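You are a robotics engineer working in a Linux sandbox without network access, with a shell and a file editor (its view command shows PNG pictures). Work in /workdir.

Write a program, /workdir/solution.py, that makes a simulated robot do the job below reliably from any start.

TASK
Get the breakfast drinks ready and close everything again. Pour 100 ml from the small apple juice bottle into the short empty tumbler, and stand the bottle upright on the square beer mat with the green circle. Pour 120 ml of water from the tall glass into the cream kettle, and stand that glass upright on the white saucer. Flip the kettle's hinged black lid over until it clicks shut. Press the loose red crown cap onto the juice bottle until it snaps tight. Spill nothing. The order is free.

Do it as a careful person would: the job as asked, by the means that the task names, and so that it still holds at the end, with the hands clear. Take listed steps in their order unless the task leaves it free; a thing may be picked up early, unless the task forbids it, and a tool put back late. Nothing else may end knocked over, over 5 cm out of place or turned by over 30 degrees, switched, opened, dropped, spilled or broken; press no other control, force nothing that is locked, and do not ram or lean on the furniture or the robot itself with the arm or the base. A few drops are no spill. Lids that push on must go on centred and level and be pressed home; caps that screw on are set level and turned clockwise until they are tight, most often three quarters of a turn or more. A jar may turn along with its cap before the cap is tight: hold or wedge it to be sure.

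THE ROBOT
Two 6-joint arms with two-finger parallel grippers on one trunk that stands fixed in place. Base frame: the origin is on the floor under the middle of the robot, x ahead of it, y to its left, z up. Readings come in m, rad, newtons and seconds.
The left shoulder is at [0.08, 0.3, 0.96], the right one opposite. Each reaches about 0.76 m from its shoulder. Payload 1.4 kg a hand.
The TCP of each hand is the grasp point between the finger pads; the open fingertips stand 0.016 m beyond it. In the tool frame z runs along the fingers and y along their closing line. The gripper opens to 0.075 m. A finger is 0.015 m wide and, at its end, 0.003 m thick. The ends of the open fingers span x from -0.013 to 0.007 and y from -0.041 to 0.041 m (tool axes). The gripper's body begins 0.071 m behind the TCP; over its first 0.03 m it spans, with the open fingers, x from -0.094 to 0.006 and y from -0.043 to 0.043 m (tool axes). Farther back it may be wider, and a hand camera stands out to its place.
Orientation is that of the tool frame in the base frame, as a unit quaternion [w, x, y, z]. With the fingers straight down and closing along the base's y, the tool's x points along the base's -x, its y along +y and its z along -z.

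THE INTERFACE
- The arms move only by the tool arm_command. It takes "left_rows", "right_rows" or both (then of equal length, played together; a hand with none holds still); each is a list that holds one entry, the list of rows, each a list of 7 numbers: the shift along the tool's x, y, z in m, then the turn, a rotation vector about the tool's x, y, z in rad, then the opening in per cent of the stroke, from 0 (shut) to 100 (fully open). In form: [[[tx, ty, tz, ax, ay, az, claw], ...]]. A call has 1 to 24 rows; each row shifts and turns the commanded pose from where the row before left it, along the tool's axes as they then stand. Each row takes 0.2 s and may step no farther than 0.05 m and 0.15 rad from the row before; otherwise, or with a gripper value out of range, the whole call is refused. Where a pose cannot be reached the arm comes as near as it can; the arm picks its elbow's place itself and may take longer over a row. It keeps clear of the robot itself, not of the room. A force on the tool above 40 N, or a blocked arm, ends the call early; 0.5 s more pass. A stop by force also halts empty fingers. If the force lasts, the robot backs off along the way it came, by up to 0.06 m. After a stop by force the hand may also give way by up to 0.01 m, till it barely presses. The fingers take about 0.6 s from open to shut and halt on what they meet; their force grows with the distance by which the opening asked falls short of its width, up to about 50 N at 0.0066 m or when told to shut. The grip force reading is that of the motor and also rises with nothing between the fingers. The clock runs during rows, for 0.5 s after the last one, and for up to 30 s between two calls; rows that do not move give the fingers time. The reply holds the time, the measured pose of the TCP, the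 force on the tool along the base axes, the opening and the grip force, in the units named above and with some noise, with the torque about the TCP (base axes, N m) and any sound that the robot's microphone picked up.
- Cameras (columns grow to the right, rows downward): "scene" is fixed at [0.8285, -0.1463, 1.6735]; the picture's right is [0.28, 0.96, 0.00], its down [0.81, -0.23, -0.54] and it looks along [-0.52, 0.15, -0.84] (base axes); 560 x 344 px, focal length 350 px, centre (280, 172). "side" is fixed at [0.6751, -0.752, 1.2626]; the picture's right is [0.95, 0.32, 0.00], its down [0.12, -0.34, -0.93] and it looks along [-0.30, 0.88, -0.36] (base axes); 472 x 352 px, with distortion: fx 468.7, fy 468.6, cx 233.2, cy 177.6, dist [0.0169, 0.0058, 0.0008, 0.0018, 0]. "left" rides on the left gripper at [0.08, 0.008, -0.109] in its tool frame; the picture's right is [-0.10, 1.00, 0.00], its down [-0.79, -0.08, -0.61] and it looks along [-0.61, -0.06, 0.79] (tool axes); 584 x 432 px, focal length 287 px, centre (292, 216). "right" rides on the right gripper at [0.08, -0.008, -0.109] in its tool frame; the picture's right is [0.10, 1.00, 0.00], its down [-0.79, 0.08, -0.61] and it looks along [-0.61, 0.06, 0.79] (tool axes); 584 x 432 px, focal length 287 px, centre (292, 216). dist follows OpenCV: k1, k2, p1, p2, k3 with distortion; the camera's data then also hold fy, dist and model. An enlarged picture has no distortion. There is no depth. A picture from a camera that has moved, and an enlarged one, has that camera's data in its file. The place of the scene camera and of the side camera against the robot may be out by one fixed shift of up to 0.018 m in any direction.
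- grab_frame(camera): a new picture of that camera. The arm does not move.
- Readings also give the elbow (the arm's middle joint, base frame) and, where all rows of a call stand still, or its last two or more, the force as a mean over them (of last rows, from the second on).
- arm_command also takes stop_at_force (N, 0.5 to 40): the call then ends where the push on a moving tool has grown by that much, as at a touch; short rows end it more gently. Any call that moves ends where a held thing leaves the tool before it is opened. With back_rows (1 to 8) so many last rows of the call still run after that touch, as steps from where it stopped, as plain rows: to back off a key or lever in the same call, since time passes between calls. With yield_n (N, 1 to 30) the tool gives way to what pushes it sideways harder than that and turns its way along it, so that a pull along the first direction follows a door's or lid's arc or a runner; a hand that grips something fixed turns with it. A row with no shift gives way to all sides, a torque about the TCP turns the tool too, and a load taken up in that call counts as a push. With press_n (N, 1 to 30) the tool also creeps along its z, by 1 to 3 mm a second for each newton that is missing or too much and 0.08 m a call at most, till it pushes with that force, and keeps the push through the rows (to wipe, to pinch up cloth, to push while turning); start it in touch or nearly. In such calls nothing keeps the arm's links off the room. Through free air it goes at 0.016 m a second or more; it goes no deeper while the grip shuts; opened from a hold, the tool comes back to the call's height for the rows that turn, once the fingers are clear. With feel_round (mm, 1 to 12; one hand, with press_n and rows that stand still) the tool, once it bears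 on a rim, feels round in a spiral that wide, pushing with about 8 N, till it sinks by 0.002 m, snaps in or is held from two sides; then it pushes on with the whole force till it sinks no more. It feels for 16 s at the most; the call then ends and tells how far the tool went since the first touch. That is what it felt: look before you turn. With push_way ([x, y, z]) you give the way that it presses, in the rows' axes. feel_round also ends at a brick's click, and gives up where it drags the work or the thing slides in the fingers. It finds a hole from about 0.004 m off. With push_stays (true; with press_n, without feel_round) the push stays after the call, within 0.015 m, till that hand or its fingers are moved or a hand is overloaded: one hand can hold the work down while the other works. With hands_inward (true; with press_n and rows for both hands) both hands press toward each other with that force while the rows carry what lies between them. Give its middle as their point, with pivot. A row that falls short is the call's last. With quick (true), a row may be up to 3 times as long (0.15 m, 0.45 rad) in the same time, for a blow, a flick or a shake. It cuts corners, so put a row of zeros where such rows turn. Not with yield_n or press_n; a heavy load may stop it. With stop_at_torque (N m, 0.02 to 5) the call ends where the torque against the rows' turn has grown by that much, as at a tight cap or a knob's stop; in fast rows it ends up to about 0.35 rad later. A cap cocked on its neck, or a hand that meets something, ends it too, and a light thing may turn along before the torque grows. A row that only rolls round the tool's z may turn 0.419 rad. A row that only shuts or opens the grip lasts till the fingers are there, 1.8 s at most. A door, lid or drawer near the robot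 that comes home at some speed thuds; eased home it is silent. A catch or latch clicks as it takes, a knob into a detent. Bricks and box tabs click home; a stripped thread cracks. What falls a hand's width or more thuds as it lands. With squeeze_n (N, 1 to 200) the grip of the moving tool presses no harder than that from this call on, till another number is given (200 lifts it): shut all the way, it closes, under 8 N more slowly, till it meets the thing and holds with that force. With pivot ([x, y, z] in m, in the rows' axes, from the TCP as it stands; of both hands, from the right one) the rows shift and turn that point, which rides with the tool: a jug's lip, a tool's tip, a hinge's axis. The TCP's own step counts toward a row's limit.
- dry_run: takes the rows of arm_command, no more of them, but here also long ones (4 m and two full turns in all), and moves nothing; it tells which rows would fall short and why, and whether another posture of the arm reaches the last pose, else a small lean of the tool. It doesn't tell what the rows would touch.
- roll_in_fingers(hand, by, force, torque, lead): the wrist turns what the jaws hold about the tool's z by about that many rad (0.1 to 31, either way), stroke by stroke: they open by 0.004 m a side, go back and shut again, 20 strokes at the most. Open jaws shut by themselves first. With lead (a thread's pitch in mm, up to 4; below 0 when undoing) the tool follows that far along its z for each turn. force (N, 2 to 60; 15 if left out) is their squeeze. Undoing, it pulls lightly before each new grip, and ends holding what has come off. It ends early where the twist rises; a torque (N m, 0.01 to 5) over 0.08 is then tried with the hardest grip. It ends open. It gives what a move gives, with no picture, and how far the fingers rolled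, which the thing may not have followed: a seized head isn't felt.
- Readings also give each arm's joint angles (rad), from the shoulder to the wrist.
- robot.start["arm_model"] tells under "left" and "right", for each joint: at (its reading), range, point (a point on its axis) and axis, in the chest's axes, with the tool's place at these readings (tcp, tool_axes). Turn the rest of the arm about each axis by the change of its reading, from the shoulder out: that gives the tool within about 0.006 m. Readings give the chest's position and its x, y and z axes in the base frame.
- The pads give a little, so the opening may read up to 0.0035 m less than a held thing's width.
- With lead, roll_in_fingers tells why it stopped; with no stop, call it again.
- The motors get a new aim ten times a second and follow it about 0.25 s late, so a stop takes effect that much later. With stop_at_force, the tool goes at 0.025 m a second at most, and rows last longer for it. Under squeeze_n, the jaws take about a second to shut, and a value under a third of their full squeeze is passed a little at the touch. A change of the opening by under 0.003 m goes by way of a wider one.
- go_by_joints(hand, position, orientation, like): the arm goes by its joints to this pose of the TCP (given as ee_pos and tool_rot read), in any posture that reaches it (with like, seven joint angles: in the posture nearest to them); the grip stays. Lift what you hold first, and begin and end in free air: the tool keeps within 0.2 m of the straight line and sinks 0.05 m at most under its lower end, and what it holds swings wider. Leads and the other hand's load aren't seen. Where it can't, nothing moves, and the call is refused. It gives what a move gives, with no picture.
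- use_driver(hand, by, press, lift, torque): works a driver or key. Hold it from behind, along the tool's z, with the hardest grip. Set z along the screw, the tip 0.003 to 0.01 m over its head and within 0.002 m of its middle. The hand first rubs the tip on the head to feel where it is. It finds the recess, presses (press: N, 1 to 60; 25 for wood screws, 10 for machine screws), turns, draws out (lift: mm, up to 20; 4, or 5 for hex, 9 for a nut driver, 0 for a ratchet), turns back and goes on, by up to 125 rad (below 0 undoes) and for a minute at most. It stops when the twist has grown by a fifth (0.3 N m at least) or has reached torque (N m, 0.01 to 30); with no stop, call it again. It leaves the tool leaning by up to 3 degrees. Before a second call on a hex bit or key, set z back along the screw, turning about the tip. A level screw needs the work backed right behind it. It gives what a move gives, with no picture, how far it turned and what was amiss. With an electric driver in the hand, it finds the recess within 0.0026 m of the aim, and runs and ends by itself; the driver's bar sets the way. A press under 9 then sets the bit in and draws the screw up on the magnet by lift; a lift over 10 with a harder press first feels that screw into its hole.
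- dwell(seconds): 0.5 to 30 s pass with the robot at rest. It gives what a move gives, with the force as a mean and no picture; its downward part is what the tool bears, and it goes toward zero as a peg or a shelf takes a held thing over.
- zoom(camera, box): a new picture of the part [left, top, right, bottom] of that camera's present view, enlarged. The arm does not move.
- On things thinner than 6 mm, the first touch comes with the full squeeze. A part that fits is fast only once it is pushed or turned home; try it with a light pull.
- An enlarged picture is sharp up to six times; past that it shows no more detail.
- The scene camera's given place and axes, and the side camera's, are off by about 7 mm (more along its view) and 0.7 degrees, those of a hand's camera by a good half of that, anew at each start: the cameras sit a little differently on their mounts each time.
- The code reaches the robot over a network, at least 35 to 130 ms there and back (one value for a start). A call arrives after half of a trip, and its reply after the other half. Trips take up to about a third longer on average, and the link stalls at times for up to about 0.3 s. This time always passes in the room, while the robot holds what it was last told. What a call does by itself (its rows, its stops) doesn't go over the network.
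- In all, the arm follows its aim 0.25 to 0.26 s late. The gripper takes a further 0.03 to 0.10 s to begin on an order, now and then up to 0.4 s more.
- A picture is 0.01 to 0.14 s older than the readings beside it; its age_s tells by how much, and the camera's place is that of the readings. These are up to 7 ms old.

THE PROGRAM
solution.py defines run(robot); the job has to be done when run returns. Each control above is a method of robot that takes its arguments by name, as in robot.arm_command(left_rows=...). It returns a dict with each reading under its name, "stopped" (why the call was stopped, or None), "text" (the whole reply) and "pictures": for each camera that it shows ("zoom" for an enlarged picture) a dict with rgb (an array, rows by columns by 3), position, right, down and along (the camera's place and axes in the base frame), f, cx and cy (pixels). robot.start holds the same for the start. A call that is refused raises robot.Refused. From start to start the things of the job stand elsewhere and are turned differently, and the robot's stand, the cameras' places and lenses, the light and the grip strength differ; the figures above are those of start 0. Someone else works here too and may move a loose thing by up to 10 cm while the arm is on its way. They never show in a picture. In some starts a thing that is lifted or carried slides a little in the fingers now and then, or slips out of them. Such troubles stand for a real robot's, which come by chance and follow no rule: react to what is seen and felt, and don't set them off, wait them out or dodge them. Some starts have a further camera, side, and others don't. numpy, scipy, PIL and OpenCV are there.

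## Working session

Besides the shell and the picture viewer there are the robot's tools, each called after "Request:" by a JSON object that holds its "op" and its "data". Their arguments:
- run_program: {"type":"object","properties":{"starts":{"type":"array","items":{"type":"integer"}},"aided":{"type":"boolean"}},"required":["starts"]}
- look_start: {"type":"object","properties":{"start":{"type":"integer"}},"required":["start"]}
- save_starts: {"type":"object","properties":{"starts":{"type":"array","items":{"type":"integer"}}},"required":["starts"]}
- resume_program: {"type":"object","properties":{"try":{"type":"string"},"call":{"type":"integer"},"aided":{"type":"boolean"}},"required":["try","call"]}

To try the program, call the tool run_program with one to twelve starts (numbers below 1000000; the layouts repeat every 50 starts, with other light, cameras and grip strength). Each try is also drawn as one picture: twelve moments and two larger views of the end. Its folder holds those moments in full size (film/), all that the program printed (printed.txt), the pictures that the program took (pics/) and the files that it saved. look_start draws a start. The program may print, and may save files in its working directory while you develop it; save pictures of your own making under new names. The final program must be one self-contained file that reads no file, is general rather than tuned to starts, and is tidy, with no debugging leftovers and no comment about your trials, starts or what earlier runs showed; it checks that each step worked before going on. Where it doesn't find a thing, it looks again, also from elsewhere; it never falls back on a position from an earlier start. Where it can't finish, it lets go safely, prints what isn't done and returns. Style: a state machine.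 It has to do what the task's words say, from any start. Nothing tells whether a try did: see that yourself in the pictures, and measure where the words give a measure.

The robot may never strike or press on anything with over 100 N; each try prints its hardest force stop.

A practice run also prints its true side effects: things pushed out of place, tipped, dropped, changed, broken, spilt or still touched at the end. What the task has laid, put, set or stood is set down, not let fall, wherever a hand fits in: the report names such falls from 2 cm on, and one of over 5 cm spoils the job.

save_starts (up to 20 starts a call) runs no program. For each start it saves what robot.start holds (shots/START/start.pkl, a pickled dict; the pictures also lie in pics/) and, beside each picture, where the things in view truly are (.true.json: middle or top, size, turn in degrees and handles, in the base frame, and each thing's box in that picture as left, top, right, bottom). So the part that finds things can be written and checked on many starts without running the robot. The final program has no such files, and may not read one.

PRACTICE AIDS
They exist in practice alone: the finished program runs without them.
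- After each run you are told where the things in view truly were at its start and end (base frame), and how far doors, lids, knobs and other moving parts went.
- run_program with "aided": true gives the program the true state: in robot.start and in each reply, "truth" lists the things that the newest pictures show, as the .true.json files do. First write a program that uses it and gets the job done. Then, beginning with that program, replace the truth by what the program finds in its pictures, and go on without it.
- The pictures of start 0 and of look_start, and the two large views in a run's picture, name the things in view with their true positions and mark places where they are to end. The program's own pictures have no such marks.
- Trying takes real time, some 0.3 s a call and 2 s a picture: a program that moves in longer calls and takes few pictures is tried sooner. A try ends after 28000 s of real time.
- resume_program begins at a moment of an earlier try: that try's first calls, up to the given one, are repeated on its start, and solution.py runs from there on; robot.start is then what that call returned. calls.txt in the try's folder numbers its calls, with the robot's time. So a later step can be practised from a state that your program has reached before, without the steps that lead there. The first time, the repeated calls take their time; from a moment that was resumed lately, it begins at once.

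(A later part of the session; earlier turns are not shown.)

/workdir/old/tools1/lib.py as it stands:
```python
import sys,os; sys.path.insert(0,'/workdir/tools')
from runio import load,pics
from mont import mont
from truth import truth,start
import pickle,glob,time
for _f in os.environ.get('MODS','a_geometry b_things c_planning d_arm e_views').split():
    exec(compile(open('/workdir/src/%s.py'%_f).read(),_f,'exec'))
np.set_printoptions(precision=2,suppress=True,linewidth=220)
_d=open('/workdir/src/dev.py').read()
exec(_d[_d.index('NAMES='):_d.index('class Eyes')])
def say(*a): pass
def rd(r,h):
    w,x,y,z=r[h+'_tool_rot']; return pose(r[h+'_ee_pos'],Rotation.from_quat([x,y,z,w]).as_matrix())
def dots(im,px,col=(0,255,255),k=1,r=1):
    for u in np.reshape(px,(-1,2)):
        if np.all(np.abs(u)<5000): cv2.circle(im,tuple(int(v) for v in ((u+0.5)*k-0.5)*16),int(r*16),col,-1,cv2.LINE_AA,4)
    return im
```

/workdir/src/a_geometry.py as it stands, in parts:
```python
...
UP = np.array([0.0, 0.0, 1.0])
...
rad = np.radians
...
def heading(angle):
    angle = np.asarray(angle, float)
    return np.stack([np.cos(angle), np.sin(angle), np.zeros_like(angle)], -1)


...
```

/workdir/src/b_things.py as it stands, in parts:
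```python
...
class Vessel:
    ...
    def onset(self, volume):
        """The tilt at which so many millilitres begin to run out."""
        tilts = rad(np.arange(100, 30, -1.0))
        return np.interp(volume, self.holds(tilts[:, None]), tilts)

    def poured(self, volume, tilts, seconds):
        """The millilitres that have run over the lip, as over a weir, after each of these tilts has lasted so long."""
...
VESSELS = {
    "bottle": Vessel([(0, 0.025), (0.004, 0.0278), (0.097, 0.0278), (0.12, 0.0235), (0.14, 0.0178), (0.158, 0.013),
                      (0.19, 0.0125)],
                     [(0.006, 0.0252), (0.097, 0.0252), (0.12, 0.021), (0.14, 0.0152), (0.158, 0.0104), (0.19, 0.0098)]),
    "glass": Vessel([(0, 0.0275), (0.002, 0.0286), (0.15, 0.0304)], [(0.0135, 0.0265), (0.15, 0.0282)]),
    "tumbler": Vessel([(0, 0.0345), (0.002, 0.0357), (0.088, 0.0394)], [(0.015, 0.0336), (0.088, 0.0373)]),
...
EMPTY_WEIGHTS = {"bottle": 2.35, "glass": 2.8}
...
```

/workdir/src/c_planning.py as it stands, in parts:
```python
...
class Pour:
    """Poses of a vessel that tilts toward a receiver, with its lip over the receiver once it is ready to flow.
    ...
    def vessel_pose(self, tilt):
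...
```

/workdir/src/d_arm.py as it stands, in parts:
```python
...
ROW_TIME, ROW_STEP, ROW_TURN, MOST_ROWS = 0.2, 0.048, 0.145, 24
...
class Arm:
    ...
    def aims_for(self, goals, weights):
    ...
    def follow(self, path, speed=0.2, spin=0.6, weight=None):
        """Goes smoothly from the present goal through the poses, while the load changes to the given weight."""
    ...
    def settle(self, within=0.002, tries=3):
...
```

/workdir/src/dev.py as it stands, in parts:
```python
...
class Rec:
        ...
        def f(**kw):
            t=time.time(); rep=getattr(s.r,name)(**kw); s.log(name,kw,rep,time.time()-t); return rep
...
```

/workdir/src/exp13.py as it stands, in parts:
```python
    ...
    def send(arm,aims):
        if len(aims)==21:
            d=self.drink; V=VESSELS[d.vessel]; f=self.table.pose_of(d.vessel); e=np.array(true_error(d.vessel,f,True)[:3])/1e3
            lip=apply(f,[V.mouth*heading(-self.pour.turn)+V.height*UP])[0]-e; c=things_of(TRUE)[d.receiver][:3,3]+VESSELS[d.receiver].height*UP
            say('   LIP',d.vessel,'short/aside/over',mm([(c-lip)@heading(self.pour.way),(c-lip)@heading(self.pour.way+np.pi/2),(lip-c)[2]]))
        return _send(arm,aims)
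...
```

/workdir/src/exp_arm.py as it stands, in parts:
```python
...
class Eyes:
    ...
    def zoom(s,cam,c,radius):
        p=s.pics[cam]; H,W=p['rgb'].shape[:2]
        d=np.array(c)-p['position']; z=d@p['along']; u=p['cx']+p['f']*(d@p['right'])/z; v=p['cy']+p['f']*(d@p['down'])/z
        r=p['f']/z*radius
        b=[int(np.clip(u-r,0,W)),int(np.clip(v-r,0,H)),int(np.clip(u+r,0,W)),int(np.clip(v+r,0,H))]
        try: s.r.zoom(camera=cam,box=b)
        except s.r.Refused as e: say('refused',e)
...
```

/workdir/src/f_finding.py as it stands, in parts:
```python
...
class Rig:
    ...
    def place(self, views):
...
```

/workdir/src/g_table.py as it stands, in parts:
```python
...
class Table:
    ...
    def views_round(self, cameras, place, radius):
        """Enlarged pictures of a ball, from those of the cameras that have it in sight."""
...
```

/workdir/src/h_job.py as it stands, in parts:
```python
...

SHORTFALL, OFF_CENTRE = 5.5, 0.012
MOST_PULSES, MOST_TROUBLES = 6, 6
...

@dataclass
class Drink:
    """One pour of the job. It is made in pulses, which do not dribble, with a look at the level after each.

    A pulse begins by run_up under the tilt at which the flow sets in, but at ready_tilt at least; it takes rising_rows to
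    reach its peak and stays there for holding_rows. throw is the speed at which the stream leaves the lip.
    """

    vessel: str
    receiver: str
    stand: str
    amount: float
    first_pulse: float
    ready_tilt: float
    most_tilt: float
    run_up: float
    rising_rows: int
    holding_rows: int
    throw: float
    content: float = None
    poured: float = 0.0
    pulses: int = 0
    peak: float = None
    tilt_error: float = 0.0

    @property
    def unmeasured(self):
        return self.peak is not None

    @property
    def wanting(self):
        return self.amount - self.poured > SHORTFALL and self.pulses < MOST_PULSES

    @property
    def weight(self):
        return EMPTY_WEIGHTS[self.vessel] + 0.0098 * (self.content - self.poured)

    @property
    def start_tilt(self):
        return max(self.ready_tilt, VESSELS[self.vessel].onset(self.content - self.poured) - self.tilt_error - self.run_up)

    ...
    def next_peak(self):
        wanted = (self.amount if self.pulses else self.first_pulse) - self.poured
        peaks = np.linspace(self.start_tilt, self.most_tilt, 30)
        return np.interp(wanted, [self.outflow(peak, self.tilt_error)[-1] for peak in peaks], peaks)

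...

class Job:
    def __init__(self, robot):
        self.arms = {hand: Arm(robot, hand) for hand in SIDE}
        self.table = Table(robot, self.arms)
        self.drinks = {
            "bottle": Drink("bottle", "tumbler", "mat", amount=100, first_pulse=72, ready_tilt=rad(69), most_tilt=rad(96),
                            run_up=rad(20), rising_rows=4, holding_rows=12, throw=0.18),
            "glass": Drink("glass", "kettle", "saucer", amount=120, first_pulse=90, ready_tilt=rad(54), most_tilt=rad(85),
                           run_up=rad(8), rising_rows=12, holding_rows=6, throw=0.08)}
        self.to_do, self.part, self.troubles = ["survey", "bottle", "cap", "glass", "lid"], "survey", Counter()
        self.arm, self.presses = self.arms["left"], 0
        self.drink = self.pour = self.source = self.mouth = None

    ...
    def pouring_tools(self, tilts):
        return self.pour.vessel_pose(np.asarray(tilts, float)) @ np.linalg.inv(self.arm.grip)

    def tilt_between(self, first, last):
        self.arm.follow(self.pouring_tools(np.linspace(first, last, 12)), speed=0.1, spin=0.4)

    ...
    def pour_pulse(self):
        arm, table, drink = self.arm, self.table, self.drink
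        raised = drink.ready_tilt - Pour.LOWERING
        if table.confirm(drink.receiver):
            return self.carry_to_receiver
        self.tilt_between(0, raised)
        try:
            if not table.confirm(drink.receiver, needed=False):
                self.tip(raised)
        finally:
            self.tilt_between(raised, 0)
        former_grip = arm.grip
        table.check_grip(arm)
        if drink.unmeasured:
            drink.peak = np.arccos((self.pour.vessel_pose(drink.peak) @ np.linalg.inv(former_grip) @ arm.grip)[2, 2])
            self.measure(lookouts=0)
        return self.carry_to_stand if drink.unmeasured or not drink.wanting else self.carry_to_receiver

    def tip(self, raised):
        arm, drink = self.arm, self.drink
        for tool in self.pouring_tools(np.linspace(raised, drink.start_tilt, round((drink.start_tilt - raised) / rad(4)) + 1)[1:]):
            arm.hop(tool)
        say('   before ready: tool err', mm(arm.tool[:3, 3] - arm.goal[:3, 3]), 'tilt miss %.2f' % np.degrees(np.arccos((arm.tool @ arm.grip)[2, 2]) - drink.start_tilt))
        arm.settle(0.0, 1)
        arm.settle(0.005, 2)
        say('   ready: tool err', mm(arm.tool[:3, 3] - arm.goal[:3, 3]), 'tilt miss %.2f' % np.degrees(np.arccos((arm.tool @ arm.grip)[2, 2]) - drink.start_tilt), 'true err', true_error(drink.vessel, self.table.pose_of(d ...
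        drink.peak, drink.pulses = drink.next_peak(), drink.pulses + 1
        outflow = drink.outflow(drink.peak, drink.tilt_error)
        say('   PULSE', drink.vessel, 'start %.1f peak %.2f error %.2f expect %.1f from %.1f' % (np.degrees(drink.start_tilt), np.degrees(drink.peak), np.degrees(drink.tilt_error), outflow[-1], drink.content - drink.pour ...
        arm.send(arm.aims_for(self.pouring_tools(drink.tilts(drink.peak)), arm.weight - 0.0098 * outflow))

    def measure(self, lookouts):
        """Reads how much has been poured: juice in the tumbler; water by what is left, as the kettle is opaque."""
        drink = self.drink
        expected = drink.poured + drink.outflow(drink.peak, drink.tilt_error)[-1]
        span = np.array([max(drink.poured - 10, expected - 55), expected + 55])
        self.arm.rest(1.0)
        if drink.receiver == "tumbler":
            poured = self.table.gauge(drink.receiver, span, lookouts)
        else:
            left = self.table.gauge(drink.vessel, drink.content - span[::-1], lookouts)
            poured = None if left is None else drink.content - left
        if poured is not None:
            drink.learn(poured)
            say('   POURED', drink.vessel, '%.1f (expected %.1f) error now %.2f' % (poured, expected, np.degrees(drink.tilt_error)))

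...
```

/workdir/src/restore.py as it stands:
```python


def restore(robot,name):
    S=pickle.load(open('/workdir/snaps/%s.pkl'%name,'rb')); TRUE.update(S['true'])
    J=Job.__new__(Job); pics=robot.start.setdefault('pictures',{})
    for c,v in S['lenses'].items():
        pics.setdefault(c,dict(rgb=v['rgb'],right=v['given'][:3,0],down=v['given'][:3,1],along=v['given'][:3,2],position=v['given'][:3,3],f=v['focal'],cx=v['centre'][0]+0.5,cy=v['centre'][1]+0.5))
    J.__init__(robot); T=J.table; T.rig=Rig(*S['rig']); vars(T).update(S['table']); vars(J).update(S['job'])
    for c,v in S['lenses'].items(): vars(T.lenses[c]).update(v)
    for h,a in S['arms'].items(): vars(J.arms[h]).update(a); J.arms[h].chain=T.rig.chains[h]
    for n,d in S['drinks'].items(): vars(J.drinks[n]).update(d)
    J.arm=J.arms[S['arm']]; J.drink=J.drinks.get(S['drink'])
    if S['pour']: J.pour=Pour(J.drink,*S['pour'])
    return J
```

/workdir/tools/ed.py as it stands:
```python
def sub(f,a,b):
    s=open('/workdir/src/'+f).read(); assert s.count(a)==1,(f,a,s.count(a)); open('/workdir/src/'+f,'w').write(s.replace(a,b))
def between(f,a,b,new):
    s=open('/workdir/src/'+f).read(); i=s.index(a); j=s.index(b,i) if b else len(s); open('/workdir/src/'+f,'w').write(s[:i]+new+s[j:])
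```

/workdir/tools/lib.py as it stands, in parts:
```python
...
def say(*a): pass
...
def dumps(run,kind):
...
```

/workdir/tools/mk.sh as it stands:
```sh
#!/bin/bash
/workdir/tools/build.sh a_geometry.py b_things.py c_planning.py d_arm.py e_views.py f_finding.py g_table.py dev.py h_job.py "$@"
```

```bash
cd /workdir; cp -r src old/src_028; cat > /tmp/e1.py <<'E'
exec(open('tools/ed.py').read())
between('h_job.py','@dataclass','class Job:','''@dataclass
class Drink:
    """One pour of the job. It is made in pulses, with a look at the level after each.

    A trickle would cling to the vessel's wall, so a pulse sets in at once, keeps up an even flow (ml a second) and is cut
    off. It begins by run_up under the tilt at which the flow sets in, but at ready_tilt at least. throw is the speed at
    which the stream leaves the lip; pulse holds the tilts of the last pulse till its outcome has been measured.
    """

    vessel: str
    receiver: str
    stand: str
    amount: float
    first_pulse: float
    ready_tilt: float
    most_tilt: float
    run_up: float
    flow: float
    throw: float
    content: float = None
    poured: float = 0.0
    pulses: int = 0
    pulse: np.ndarray = None
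    tilt_error: float = 0.0

    @property
    def unmeasured(self):
        return self.pulse is not None

    @property
    def wanting(self):
        return self.amount - self.poured > SHORTFALL and self.pulses < MOST_PULSES

    @property
    def left(self):
        return self.content - self.poured

    @property
    def weight(self):
        return EMPTY_WEIGHTS[self.vessel] + 0.0098 * self.left

    @property
    def start_tilt(self):
        return max(self.ready_tilt, VESSELS[self.vessel].onset(self.left) - self.tilt_error - self.run_up)

    def outflow(self, tilts, error):
        """The millilitres that have run out at the end of each row, with the rows going from one tilt to the next."""
        fine = np.interp(np.arange(0.25, len(tilts) - 0.9, 0.25), np.arange(len(tilts)), tilts)
        return VESSELS[self.vessel].poured(self.left, fine + error, ROW_TIME / 4)[3::4]

    def next_pulse(self):
        """The tilts, from row to row, that let out what is wanted next."""
        wanted = max((self.amount if self.pulses else self.first_pulse) - self.poured, LEAST_PULSE)
        rows = int(np.clip(round(wanted / self.flow / ROW_TIME), 3, 16))
        onsets = VESSELS[self.vessel].onset(self.left - np.linspace(0, wanted, rows)) - self.tilt_error

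        def tilts(lead):
            flowing = np.minimum(onsets + lead, self.most_tilt)
            return np.r_[np.linspace(self.start_tilt, flowing[0], 4)[:-1], flowing[:-1],
                         np.linspace(flowing[-1], self.ready_tilt - Pour.LOWERING, 6)]

        leads = rad(np.arange(0, 16, 0.5))
        return tilts(np.interp(wanted, [self.outflow(tilts(lead), self.tilt_error)[-1] for lead in leads], leads))

    def learn(self, poured):
        """Takes in what a look showed to have been poured in all, and the error of the tilt that explains it."""
        errors = self.tilt_error + rad(np.linspace(-3, 3, 13))
        error = np.interp(poured - self.poured, [self.outflow(self.pulse, error)[-1] for error in errors], errors)
        self.tilt_error += (error - self.tilt_error) * (0.8 if self.pulses == 1 else 0.35)
        self.poured, self.pulse = poured, None


''')
sub('h_job.py','run_up=rad(20), rising_rows=4, holding_rows=12, throw=0.18','run_up=rad(20), flow=24, throw=0.18')
sub('h_job.py','run_up=rad(8), rising_rows=12, holding_rows=6, throw=0.08','run_up=rad(8), flow=28, throw=0.08')
sub('h_job.py','SHORTFALL, OFF_CENTRE = 5.5, 0.012','SHORTFALL, LEAST_PULSE, OFF_CENTRE = 5.5, 9.0, 0.012')
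sub('h_job.py','''            drink.peak = np.arccos((self.pour.vessel_pose(drink.peak) @ np.linalg.inv(former_grip) @ arm.grip)[2, 2])''','''            drink.pulse = np.arccos((self.pour.vessel_pose(drink.pulse) @ np.linalg.inv(former_grip) @ arm.grip)[:, 2, 2])''')
between('h_job.py','        drink.peak, drink.pulses = drink.next_peak()','    def measure','''        drink.pulse, drink.pulses = drink.next_pulse(), drink.pulses + 1
        outflow = drink.outflow(drink.pulse, drink.tilt_error)
        say('   PULSE', drink.vessel, 'start %.1f peak %.2f rows %d error %.2f expect %.1f from %.1f' % (np.degrees(drink.start_tilt), np.degrees(drink.pulse.max()), len(outflow), np.degrees(drink.tilt_error), outflow[-1], drink.left))
        arm.send(arm.aims_for(self.pouring_tools(drink.pulse[1:]), arm.weight - 0.0098 * outflow))

''')
sub('h_job.py','drink.outflow(drink.peak, drink.tilt_error)[-1]\n        span','drink.outflow(drink.pulse, drink.tilt_error)[-1]\n        span')
E
python3 /tmp/e1.py; grep -n "peak" src/*.py | grep -v "^src/exp"; tools/mk.sh; cat > /tmp/p2.py <<'E'
exec(open('/workdir/tools/lib.py').read())
np.set_printoptions(precision=0,suppress=True,linewidth=220)
for d in (Drink("bottle", "tumbler", "mat", amount=100, first_pulse=72, ready_tilt=rad(69), most_tilt=rad(96),run_up=rad(20), flow=24, throw=0.18,content=219),
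  Drink("glass", "kettle", "saucer", amount=120, first_pulse=90, ready_tilt=rad(54), most_tilt=rad(85),run_up=rad(8), flow=28, throw=0.08,content=195)):
  for p,n in ((0,0),(d.first_pulse,1),(d.amount-6,2)):
    d.poured,d.pulses=p,n
    t=d.next_pulse(); o=d.outflow(t,0); print(d.vessel,p,'onset %.1f'%np.degrees(VESSELS[d.vessel].onset(d.left)),len(o),'%.1f'%o[-1],'+1deg %.1f'%d.outflow(t,rad(1))[-1]); print('   ',np.degrees(t)); print('   ',np.diff(np.r_[0,0,o])/.2)
E
OMP_NUM_THREADS=1 python3 /tmp/p2.py; grep -h "PULSE bottle\|POURED bottle" runs/026_start{0,16,18}/out.txt
```

```text
src/h_job.py:300:        say('   PULSE', drink.vessel, 'start %.1f peak %.2f rows %d error %.2f expect %.1f from %.1f' % (np.degrees(drink.start_tilt), np.degrees(drink.pulse.max()), len(outflow), np.degrees(drink.tilt_error), outflow[-1], drink.left))
bottle 0 onset 77.2 22 72.0 +1deg 83.8
    [69. 73. 78. 82. 83. 83. 84. 84. 85. 85. 86. 86. 87. 87. 87. 88. 88. 89. 82. 76. 70. 63. 57.]
    [ 0.  0.  0.  9. 19. 22. 23. 24. 25. 25. 26. 26. 26. 26. 26. 26. 26. 26.  4.  0.  0.  0.  0.]
bottle 72 onset 83.6 13 28.0 +1deg 35.7
    [69. 76. 82. 89. 89. 89. 90. 90. 91. 84. 77. 70. 64. 57.]
    [ 0.  0.  0. 10. 24. 25. 25. 26. 26.  4.  0.  0.  0.  0.]
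bottle 94 onset 85.2 10 9.0 +1deg 13.0
    [69. 76. 83. 89. 90. 90. 83. 77. 70. 64. 57.]
    [ 0.  0.  0.  6. 18. 19.  2.  0.  0.  0.  0.]
glass 0 onset 61.8 23 90.0 +1deg 98.8
    [54. 58. 63. 67. 68. 69. 70. 71. 72. 73. 74. 74. 75. 76. 76. 77. 78. 78. 79. 72. 64. 57. 49. 42.]
    [ 0.  0.  0.  9. 19. 22. 25. 28. 29. 31. 31. 32. 32. 32. 32. 31. 31. 31. 31.  4.  0.  0.  0.  0.]
glass 90 onset 73.7 12 30.0 +1deg 36.4
    [66. 70. 75. 79. 80. 81. 82. 83. 75. 66. 58. 50. 42.]
    [ 0.  0.  0. 16. 30. 32. 33. 34.  4.  0.  0.  0.  0.]
glass 114 onset 76.5 10 9.0 +1deg 12.9
    [68. 73. 77. 81. 81. 82. 74. 66. 58. 50. 42.]
    [ 0.  0.  0.  8. 17. 18.  1.  0.  0.  0.  0.]
[168]    PULSE bottle start 69.0 peak 86.72 error 0.00 expect 72.0 from 220.2
[173]    POURED bottle 60.6 (expected 72.0) error now -0.82
[184]    PULSE bottle start 69.0 peak 89.00 error -0.82 expect 39.4 from 159.6
[189]    POURED bottle 93.5 (expected 99.9) error now -1.04
[200]    PULSE bottle start 69.0 peak 87.86 error -1.04 expect 6.3 from 126.7
[205]    POURED bottle 94.4 (expected 99.8) error now -1.45
[217]    PULSE bottle start 69.0 peak 88.17 error -1.45 expect 5.3 from 125.8
[226]    POURED bottle 101.8 (expected 99.7) error now -1.33
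```

```bash
cd /workdir; cat > src/exp16.py <<'E'


def run(robot):
    robot=Rec(robot); J=restore(robot,SNAP); arm,T,d=J.arm,J.table,J.drink
    def z(): T.views_round(['scene'],T.place('kettle')+0.17*UP-0.04*heading(J.pour.way),0.25)
    raised=d.ready_tilt-Pour.LOWERING
    for k,a in enumerate((90,120,129)):
        d.amount=a
        if k: J.tip(raised)
        else:
            d.pulse,d.pulses=d.next_pulse(),1
            arm.send(arm.aims_for(J.pouring_tools(d.pulse[1:]),arm.weight-0.0098*d.outflow(d.pulse,0)))
        J.tilt_between(raised,0); z(); J.measure(0)
        if d.unmeasured: d.poured,d.pulse=a,None
        J.tilt_between(0,raised)
SNAP='026_start16_74'
E
tools/mk.sh restore.py exp16.py
```

```text
(no output)
```

Request:
{"op": "resume_program", "data": {"try": "026_start16", "call": 74, "aided": true}}

```text
start 16: the program ran to its end; ended at 172 s after 33 calls; force stops 0; side effects: cocktail glass tipped; cocktail glass is still touched; picture: runs/029_start16/film.png
truly, at the start (base frame, m): apple juice bottle middle [0.628, 0.191, 0.841], turned 27.0 degrees; whisky tumbler middle [0.582, 0.331, 0.79], turned -33.0 degrees; beer mat middle [0.354, 0.312, 0.747], turned 39.0 degrees; highball glass middle [0.432, 0.081, 0.821], turned -136.0 degrees; kettle middle [0.57, -0.066, 0.844], turned 179.0 degrees; left saucer middle [0.277, 0.003, 0.753], turned 40.0 degrees; kettle lid middle [0.548, -0.066, 1.002], turned to 81.8 degrees (shut 0.0, open 82.0); crown cap middle [0.3, 0.16, 0.75], turned 90.0 degrees; kettle switch middle [0.547, 0.031, 0.768], turned to 0.0 degrees (shut 0.0, open 14.0); table menu middle [0.77, 0.24, 0.816], turned -90.0 degrees; salt cellar middle [0.79, 0.12, 0.785], turned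 90.0 degrees
truly, at the end (base frame, m): apple juice bottle middle [0.628, 0.191, 0.841], turned 27.0 degrees; whisky tumbler middle [0.582, 0.331, 0.79], turned -33.0 degrees; beer mat middle [0.354, 0.312, 0.747], turned 39.0 degrees; highball glass middle [0.641, -0.164, 1.135], turned -178.0 degrees; kettle middle [0.57, -0.066, 0.844], turned 179.0 degrees; left saucer middle [0.277, 0.003, 0.753], turned 40.0 degrees; kettle lid middle [0.548, -0.066, 1.002], turned to 81.8 degrees (shut 0.0, open 82.0); crown cap middle [0.3, 0.16, 0.75], turned 90.0 degrees
truly, parts that move: kettle lid turns from 0 (shut) to 82 (open) degrees: 81.8 at the start, 81.8 to 81.8 on the way, 81.8 at the end; kettle switch turns from 0 (shut) to 14 (open) degrees: 0 at the start, 0 to 0 on the way, 0 at the end
```

```bash
cd /workdir; cat runs/029_start16/out.txt | cut -c1-220; ls runs/029_start16/pics; cat > /tmp/z1.py <<'E'
import sys,glob,cv2,numpy as np
ims=[cv2.imread(f) for r in sys.argv[3:] for f in [f for f in sorted(glob.glob('/workdir/runs/%s/pics/*zoom.png'%r)) if not f.split('/')[-1].startswith('000')][::int(sys.argv[2])]]
c=int(sys.argv[1]); ims+=[ims[0]*0]*(-len(ims)%c)
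cv2.imwrite('/workdir/view/m.png',np.vstack([np.hstack([i[:,40:520] for i in ims[k:k+c]]) for k in range(0,len(ims),c)]))
E
python3 /tmp/z1.py 3 2 029_start16
```

```text
[5]       level glass  ['scene'] 0.0375 53.5 ml q 0.00 seen 0.00 rival 0.00
[12]    before ready: tool err [0.0, -0.0, 0.1] tilt miss 0.09
[13]    ready: tool err [-0.1, 0.2, -0.6] tilt miss 0.21 true err [-2.8, -0.0, -4.4, 'tilt 65.6/66']
[13]    PULSE glass start 65.4 peak 82.42 rows 12 error 0.00 expect 30.0 from 108.1
[18]       level glass  ['scene'] 0.0240 23.3 ml q 0.00 seen 0.00 rival 0.00
[26]    before ready: tool err [-0.5, 0.3, 0.4] tilt miss -0.13
[27]    ready: tool err [0.2, -0.1, 1.0] tilt miss 0.09 true err [-2.2, -2.3, -4.2, 'tilt 68.9/69']
[27]    PULSE glass start 68.8 peak 81.99 rows 10 error 0.00 expect 9.0 from 78.1
[32]       level glass  ['scene'] 0.0200 14.4 ml q 0.00 seen 0.00 rival 0.00
095_zoom.json
095_zoom.png
097_zoom.json
097_zoom.png
110_zoom.json
110_zoom.png
112_zoom.json
112_zoom.png
126_zoom.json
126_zoom.png
128_zoom.json
128_zoom.png
```

View /workdir/view/m.png

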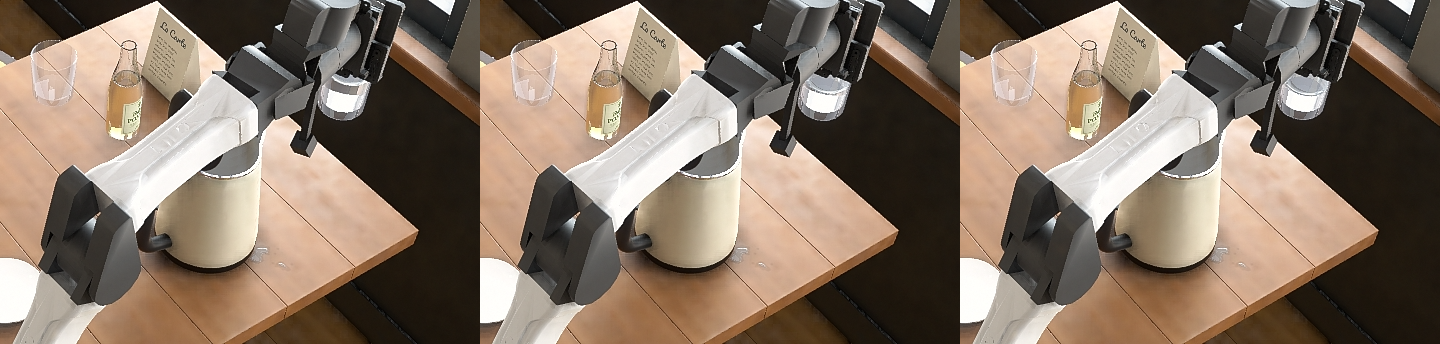

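```bash
cd /workdir; cat > src/exp16.py <<'E'


def run(robot):
    robot=Rec(robot); J=restore(robot,SNAP); arm,T,d=J.arm,J.table,J.drink
    def z(): T.views_round(['scene'],T.place('kettle')+0.1*UP-0.06*heading(J.pour.way),0.17)
    raised=d.ready_tilt-Pour.LOWERING
    z()
    d.flow=FLOW
    if AHEAD:
        J.pour.place=J.pour.place+AHEAD*heading(J.pour.way); arm.follow(J.pouring_tools([d.start_tilt]),speed=0.03); arm.settle()
    d.pulse,d.pulses=d.next_pulse(),1
    arm.send(arm.aims_for(J.pouring_tools(d.pulse[1:]),arm.weight-0.0098*d.outflow(d.pulse,0)))
    z()
SNAP='026_start16_74'; FLOW=45; AHEAD=0
E
tools/mk.sh restore.py exp16.py
```

```text
(no output)
```

Request:
{"op": "resume_program", "data": {"try": "026_start16", "call": 74, "aided": true}}

```text
start 16: the program ran to its end; ended at 129 s after 3 calls; force stops 0; side effects: cocktail glass tipped; cocktail glass is still touched; picture: runs/030_start16/film.png
truly, at the start (base frame, m): apple juice bottle middle [0.628, 0.191, 0.841], turned 27.0 degrees; whisky tumbler middle [0.582, 0.331, 0.79], turned -33.0 degrees; beer mat middle [0.354, 0.312, 0.747], turned 39.0 degrees; highball glass middle [0.432, 0.081, 0.821], turned -136.0 degrees; kettle middle [0.57, -0.066, 0.844], turned 179.0 degrees; left saucer middle [0.277, 0.003, 0.753], turned 40.0 degrees; kettle lid middle [0.548, -0.066, 1.002], turned to 81.8 degrees (shut 0.0, open 82.0); crown cap middle [0.3, 0.16, 0.75], turned 90.0 degrees; kettle switch middle [0.547, 0.031, 0.768], turned to 0.0 degrees (shut 0.0, open 14.0); table menu middle [0.77, 0.24, 0.816], turned -90.0 degrees; salt cellar middle [0.79, 0.12, 0.785], turned 90.0 degrees
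truly, at the end (base frame, m): apple juice bottle middle [0.628, 0.191, 0.841], turned 27.0 degrees; whisky tumbler middle [0.582, 0.331, 0.79], turned -33.0 degrees; beer mat middle [0.354, 0.312, 0.747], turned 39.0 degrees; highball glass middle [0.639, -0.16, 1.135], turned -179.0 degrees; kettle middle [0.57, -0.066, 0.844], turned 179.0 degrees; left saucer middle [0.277, 0.003, 0.753], turned 40.0 degrees; kettle lid middle [0.548, -0.066, 1.002], turned to 81.8 degrees (shut 0.0, open 82.0); crown cap middle [0.3, 0.16, 0.75], turned 90.0 degrees; kettle switch middle [0.547, 0.031, 0.768], turned to 0.0 degrees (shut 0.0, open 14.0)
truly, parts that move: kettle lid turns from 0 (shut) to 82 (open) degrees: 81.8 at the start, 81.8 to 81.8 on the way, 81.8 at the end; kettle switch turns from 0 (shut) to 14 (open) degrees: 0 at the start, 0 to 0 on the way, 0 at the end
```

```bash
cd /workdir; sed -i 's/FLOW=45; AHEAD=0/FLOW=28; AHEAD=0.025/' src/exp16.py; tools/mk.sh restore.py exp16.py
```

```text
(no output)
```

Request:
{"op": "resume_program", "data": {"try": "026_start16", "call": 74, "aided": true}}

```text
start 16: the program ran to its end; ended at 133 s after 5 calls; force stops 0; side effects: cocktail glass tipped; cocktail glass is still touched; picture: runs/031_start16/film.png
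truly, at the start (base frame, m): apple juice bottle middle [0.628, 0.191, 0.841], turned 27.0 degrees; whisky tumbler middle [0.582, 0.331, 0.79], turned -33.0 degrees; beer mat middle [0.354, 0.312, 0.747], turned 39.0 degrees; highball glass middle [0.432, 0.081, 0.821], turned -136.0 degrees; kettle middle [0.57, -0.066, 0.844], turned 179.0 degrees; left saucer middle [0.277, 0.003, 0.753], turned 40.0 degrees; kettle lid middle [0.548, -0.066, 1.002], turned to 81.8 degrees (shut 0.0, open 82.0); crown cap middle [0.3, 0.16, 0.75], turned 90.0 degrees; kettle switch middle [0.547, 0.031, 0.768], turned to 0.0 degrees (shut 0.0, open 14.0); table menu middle [0.77, 0.24, 0.816], turned -90.0 degrees; salt cellar middle [0.79, 0.12, 0.785], turned 90.0 degrees
truly, at the end (base frame, m): apple juice bottle middle [0.628, 0.191, 0.841], turned 27.0 degrees; whisky tumbler middle [0.582, 0.331, 0.79], turned -33.0 degrees; beer mat middle [0.354, 0.312, 0.747], turned 39.0 degrees; highball glass middle [0.632, -0.137, 1.14], turned -178.0 degrees; kettle middle [0.57, -0.066, 0.844], turned 179.0 degrees; left saucer middle [0.277, 0.003, 0.753], turned 40.0 degrees; kettle lid middle [0.548, -0.066, 1.002], turned to 81.8 degrees (shut 0.0, open 82.0); crown cap middle [0.3, 0.16, 0.75], turned 90.0 degrees; kettle switch middle [0.547, 0.031, 0.768], turned to 0.0 degrees (shut 0.0, open 14.0)
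truly, parts that move: kettle lid turns from 0 (shut) to 82 (open) degrees: 81.8 at the start, 81.8 to 81.8 on the way, 81.8 at the end; kettle switch turns from 0 (shut) to 14 (open) degrees: 0 at the start, 0 to 0 on the way, 0 at the end
```

```bash
cd /workdir; python3 /tmp/z1.py 2 1 030_start16 031_start16; tail -n1 runs/03[01]_start16/solution.py
```

```text
==> runs/030_start16/solution.py <==
SNAP='026_start16_74'; FLOW=45; AHEAD=0

==> runs/031_start16/solution.py <==
SNAP='026_start16_74'; FLOW=28; AHEAD=0.025
```

View /workdir/view/m.png

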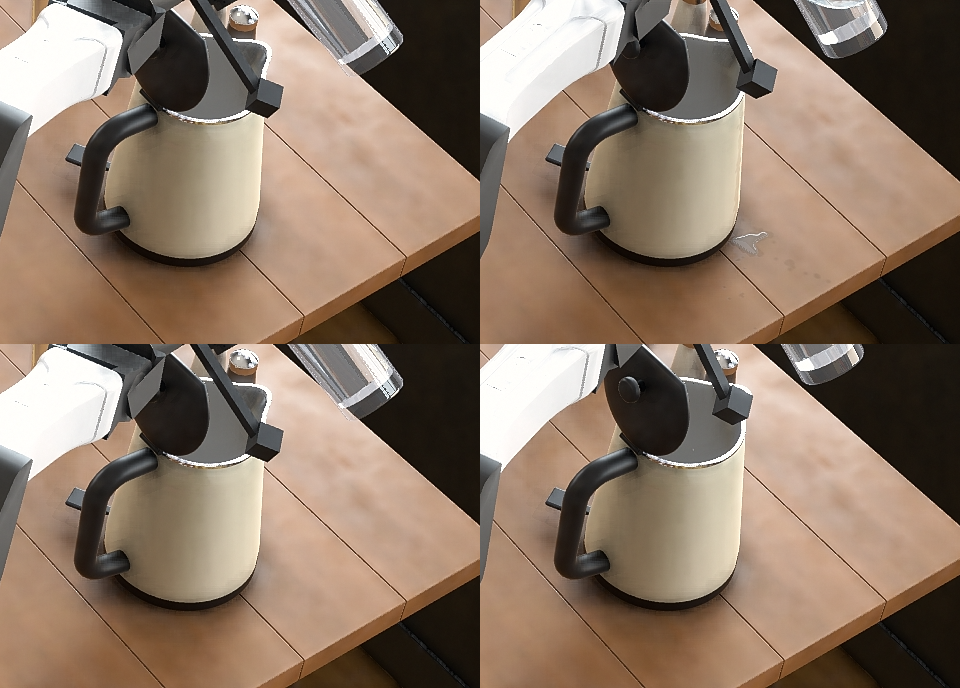

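```bash
cd /workdir; sed -i 's/AHEAD=0.025/AHEAD=0.05/; s/+0.1\*UP-0.06\*heading(J.pour.way),0.17)/+0.1*UP,0.2)/; s/^    z()\n    d.flow/    d.flow/' src/exp16.py; python3 - <<'E'
s=open('/workdir/src/exp16.py').read().replace("    z()\n    d.flow","    d.flow").replace("    z()\nSNAP","    J.tilt_between(raised,0); z()\nSNAP"); open('/workdir/src/exp16.py','w').write(s)
E
tools/mk.sh restore.py exp16.py
```

```text
(no output)
```

Request:
{"op": "resume_program", "data": {"try": "026_start16", "call": 74}}

```text
start 16: the program ran to its end; ended at 137 s after 5 calls; force stops 0; side effects: spilled 50 ml or g; cocktail glass is still touched; something was spilt; picture: runs/032_start16/film.png
truly, at the start (base frame, m): apple juice bottle middle [0.628, 0.191, 0.841], turned 27.0 degrees; whisky tumbler middle [0.582, 0.331, 0.79], turned -33.0 degrees; beer mat middle [0.354, 0.312, 0.747], turned 39.0 degrees; highball glass middle [0.432, 0.081, 0.821], turned -136.0 degrees; kettle middle [0.57, -0.066, 0.844], turned 179.0 degrees; left saucer middle [0.277, 0.003, 0.753], turned 40.0 degrees; kettle lid middle [0.548, -0.066, 1.002], turned to 81.8 degrees (shut 0.0, open 82.0); crown cap middle [0.3, 0.16, 0.75], turned 90.0 degrees; kettle switch middle [0.547, 0.031, 0.768], turned to 0.0 degrees (shut 0.0, open 14.0); table menu middle [0.77, 0.24, 0.816], turned -90.0 degrees; salt cellar middle [0.79, 0.12, 0.785], turned 90.0 degrees
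truly, at the end (base frame, m): apple juice bottle middle [0.628, 0.191, 0.841], turned 27.0 degrees; whisky tumbler middle [0.582, 0.331, 0.79], turned -33.0 degrees; beer mat middle [0.354, 0.312, 0.747], turned 39.0 degrees; highball glass middle [0.636, -0.159, 1.19], turned 180.0 degrees; kettle middle [0.57, -0.066, 0.844], turned 179.0 degrees; left saucer middle [0.277, 0.003, 0.753], turned 40.0 degrees; kettle lid middle [0.548, -0.066, 1.002], turned to 81.8 degrees (shut 0.0, open 82.0); crown cap middle [0.3, 0.16, 0.75], turned 90.0 degrees
truly, parts that move: kettle lid turns from 0 (shut) to 82 (open) degrees: 81.8 at the start, 81.8 to 81.8 on the way, 81.8 at the end; kettle switch turns from 0 (shut) to 14 (open) degrees: 0 at the start, 0 to 0 on the way, 0 at the end
```

```bash
cd /workdir; sed -i 's/AHEAD=0.05/AHEAD=0.012/' src/exp16.py; tools/mk.sh restore.py exp16.py
```

```text
(no output)
```

Request:
{"op": "resume_program", "data": {"try": "026_start16", "call": 74}}

```text
start 16: the program ran to its end; ended at 135 s after 5 calls; force stops 0; side effects: cocktail glass is still touched; picture: runs/033_start16/film.png
truly, at the start (base frame, m): apple juice bottle middle [0.628, 0.191, 0.841], turned 27.0 degrees; whisky tumbler middle [0.582, 0.331, 0.79], turned -33.0 degrees; beer mat middle [0.354, 0.312, 0.747], turned 39.0 degrees; highball glass middle [0.432, 0.081, 0.821], turned -136.0 degrees; kettle middle [0.57, -0.066, 0.844], turned 179.0 degrees; left saucer middle [0.277, 0.003, 0.753], turned 40.0 degrees; kettle lid middle [0.548, -0.066, 1.002], turned to 81.8 degrees (shut 0.0, open 82.0); crown cap middle [0.3, 0.16, 0.75], turned 90.0 degrees; kettle switch middle [0.547, 0.031, 0.768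], turned to 0.0 degrees (shut 0.0, open 14.0); table menu middle [0.77, 0.24, 0.816], turned -90.0 degrees; salt cellar middle [0.79, 0.12, 0.785], turned 90.0 degrees
truly, at the end (base frame, m): apple juice bottle middle [0.628, 0.191, 0.841], turned 27.0 degrees; whisky tumbler middle [0.582, 0.331, 0.79], turned -33.0 degrees; beer mat middle [0.354, 0.312, 0.747], turned 39.0 degrees; highball glass middle [0.648, -0.195, 1.191], turned 179.0 degrees; kettle middle [0.57, -0.066, 0.844], turned 179.0 degrees; left saucer middle [0.277, 0.003, 0.753], turned 40.0 degrees; kettle lid middle [0.548, -0.066, 1.002], turned to 81.8 degrees (shut 0.0, open 82.0); crown cap middle [0.3, 0.16, 0.75], turned 90.0 degrees
truly, parts that move: kettle lid turns from 0 (shut) to 82 (open) degrees: 81.8 at the start, 81.8 to 81.8 on the way, 81.8 at the end; kettle switch turns from 0 (shut) to 14 (open) degrees: 0 at the start, 0 to 0 on the way, 0 at the end
```

```bash
cd /workdir; sed -i 's/AHEAD=0.012/AHEAD=0.038/' src/exp16.py; tools/mk.sh restore.py exp16.py
```

```text
(no output)
```

Request:
{"op": "resume_program", "data": {"try": "026_start16", "call": 74}}

```text
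start 16: the program ran to its end; ended at 137 s after 6 calls; force stops 0; side effects: cocktail glass is still touched; picture: runs/034_start16/film.png
truly, at the start (base frame, m): apple juice bottle middle [0.628, 0.191, 0.841], turned 27.0 degrees; whisky tumbler middle [0.582, 0.331, 0.79], turned -33.0 degrees; beer mat middle [0.354, 0.312, 0.747], turned 39.0 degrees; highball glass middle [0.432, 0.081, 0.821], turned -136.0 degrees; kettle middle [0.57, -0.066, 0.844], turned 179.0 degrees; left saucer middle [0.277, 0.003, 0.753], turned 40.0 degrees; kettle lid middle [0.548, -0.066, 1.002], turned to 81.8 degrees (shut 0.0, open 82.0); crown cap middle [0.3, 0.16, 0.75], turned 90.0 degrees; kettle switch middle [0.547, 0.031, 0.768], turned to 0.0 degrees (shut 0.0, open 14.0); table menu middle [0.77, 0.24, 0.816], turned -90.0 degrees; salt cellar middle [0.79, 0.12, 0.785], turned 90.0 degrees
truly, at the end (base frame, m): apple juice bottle middle [0.628, 0.191, 0.841], turned 27.0 degrees; whisky tumbler middle [0.582, 0.331, 0.79], turned -33.0 degrees; beer mat middle [0.354, 0.312, 0.747], turned 39.0 degrees; highball glass middle [0.641, -0.169, 1.188], turned 180.0 degrees; kettle middle [0.57, -0.066, 0.844], turned 179.0 degrees; left saucer middle [0.277, 0.003, 0.753], turned 40.0 degrees; kettle lid middle [0.548, -0.066, 1.002], turned to 81.8 degrees (shut 0.0, open 82.0); crown cap middle [0.3, 0.16, 0.75], turned 90.0 degrees
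truly, parts that move: kettle lid turns from 0 (shut) to 82 (open) degrees: 81.8 at the start, 81.8 to 81.8 on the way, 81.8 at the end; kettle switch turns from 0 (shut) to 14 (open) degrees: 0 at the start, 0 to 0 on the way, 0 at the end
```

```bash
cd /workdir; python3 /tmp/z1.py 3 1 033_start16 034_start16 032_start16; tail -qn1 runs/03[342]_start16/solution.py
```

```text
SNAP='026_start16_74'; FLOW=28; AHEAD=0.05
SNAP='026_start16_74'; FLOW=28; AHEAD=0.012
SNAP='026_start16_74'; FLOW=28; AHEAD=0.038
```

View /workdir/view/m.png

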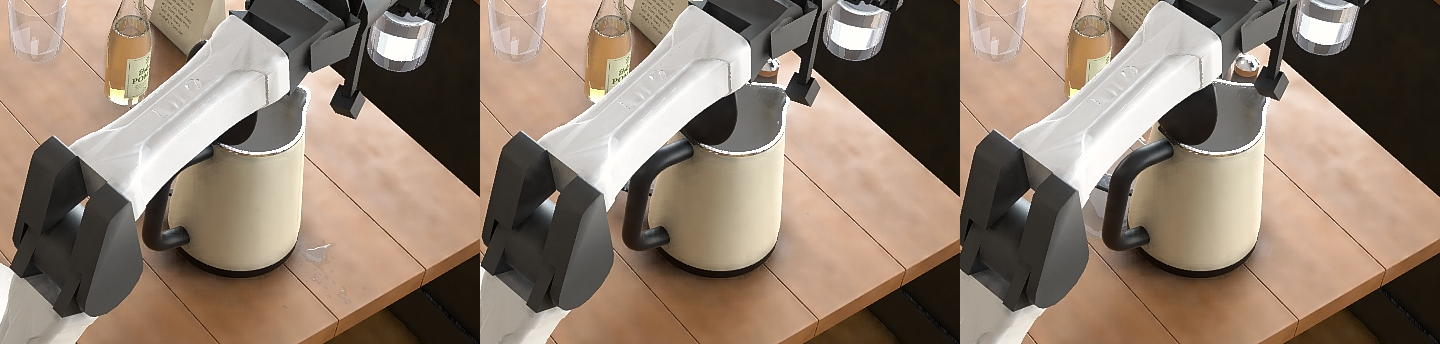

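```bash
cd /workdir; for r in runs/020_* runs/026_*; do echo -n "$r: "; grep -h "pour plan\|PULSE" $r/out.txt | awk '/pour plan/{p=$0} /PULSE/{ if(!s[$3]++) {sub(/.*pour plan/,"",p); printf "%s %s | ", $3, p}}'; echo; done
```

```text
runs/020_start1: bottle  [30.3] way/turn [-40.  88.] [66.6, 2.4, 2.3] | glass  [31.8] way/turn [ 52. -86.] [50.3, 1.1, 2.4] | 
runs/020_start17: glass  [31.5] way/turn [ 28. -89.] [53.1, 5.7, -5.6] | bottle  [30.7] way/turn [-84.  90.] [67.8, -2.8, 0.2] | 
runs/020_start20: glass  [25.8] way/turn [-121.   82.] [47.2, -0.6, -8.8] | bottle  [31.9] way/turn [-102.   91.] [66.5, 0.3, 1.7] | 
runs/020_start22: glass  [31.6] way/turn [ 40. -88.] [51.3, 0.9, -1.5] | bottle  [32.5] way/turn [ 93. -90.] [65.6, -1.3, 0.4] | 
runs/020_start26: bottle  [31.6] way/turn [ 96. -91.] [66.8, -2.0, -0.8] | glass  [18.6] way/turn [ 79. -91.] [157.8, 5.4, -0.9] | 
runs/020_start29: bottle  [25.8] way/turn [119. -90.] [80.1, 0.8, 7.3] | glass  [18.6] way/turn [ 88. -89.] [157.1, -4.5, -3.3] | 
runs/020_start3: bottle  [31.9] way/turn [ 97. -90.] [65.6, -1.4, -0.1] | glass  [19.9] way/turn [-70.  91.] [167.3, -4.0, -1.0] | 
runs/020_start34: bottle  [30.1] way/turn [109. -84.] [62.3, 0.5, -2.7] | glass  [19.2] way/turn [ 96. -90.] [160.7, 4.1, 1.4] | 
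runs/020_start5: glass  [21.0] way/turn [ 97. -90.] [155.3, -2.6, -1.2] | bottle  [30.7] way/turn [ 89. -90.] [65.4, 3.7, -0.8] | 
runs/020_start9: glass  [31.3] way/turn [-81.  91.] [59.0, 1.0, -11.2] | bottle  [30.2] way/turn [-85.  90.] [67.6, 3.3, -5.0] | 
runs/026_start0: glass  [20.3] way/turn [106. -88.] [164.6, 3.3] | 
runs/026_start12: bottle  [29.6] way/turn [-97.  83.] [65.4, -3.2] | 
runs/026_start15: bottle  [31.4] way/turn [-86.  90.] [64.2, -4.6] | 
runs/026_start16: glass  [20.0] way/turn [106. -90.] [158.9, -6.1] | 
runs/026_start18: glass  [18.3] way/turn [-54.  89.] [172.5, -4.3] | bottle  [31.2] way/turn [-82.  90.] [62.9, -5.9] | 
runs/026_start2: 
runs/026_start20: bottle  [32.1] way/turn [-103.   90.] [69.6, -2.8] | 
runs/026_start23: glass  [20.3] way/turn [ 91. -90.] [161.2, -2.1] | bottle  [31.9] way/turn [-41.  90.] [64.4, 2.2] | 
runs/026_start6: 
runs/026_start7: glass  [20.1] way/turn [100. -91.] [165.7, -0.4] | 
```

```bash
cd /workdir; cat > /tmp/t1.py <<'E'
exec(open('/workdir/tools/lib.py').read())
from PIL import Image
import glob
ims=[]
for pat in sys.argv[1:]:
  for r in sorted(glob.glob('/workdir/runs/'+pat)):
    run=r.split('/')[-1]
    E=[e for e in dumps(run,'level') if e['name']=='tumbler']
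    if not E: continue
    e=E[-1] if not run.startswith('026') else E[min(1,len(E)-1)]
    v=e['views'][0]; im=cv2.resize(v.rgb[:,100:460],(320,306)); cv2.putText(im,'%s %d'%(run,e['call']),(5,20),0,0.6,(0,0,255),2); ims.append(im)
ims+=[ims[0]*0]*(-len(ims)%5)
Image.fromarray(np.vstack([np.hstack(ims[k:k+5]) for k in range(0,len(ims),5)])).save('/workdir/view/m.png')
E
OMP_NUM_THREADS=1 python3 /tmp/t1.py '020_*' '026_*'
```

```text
(no output)
```

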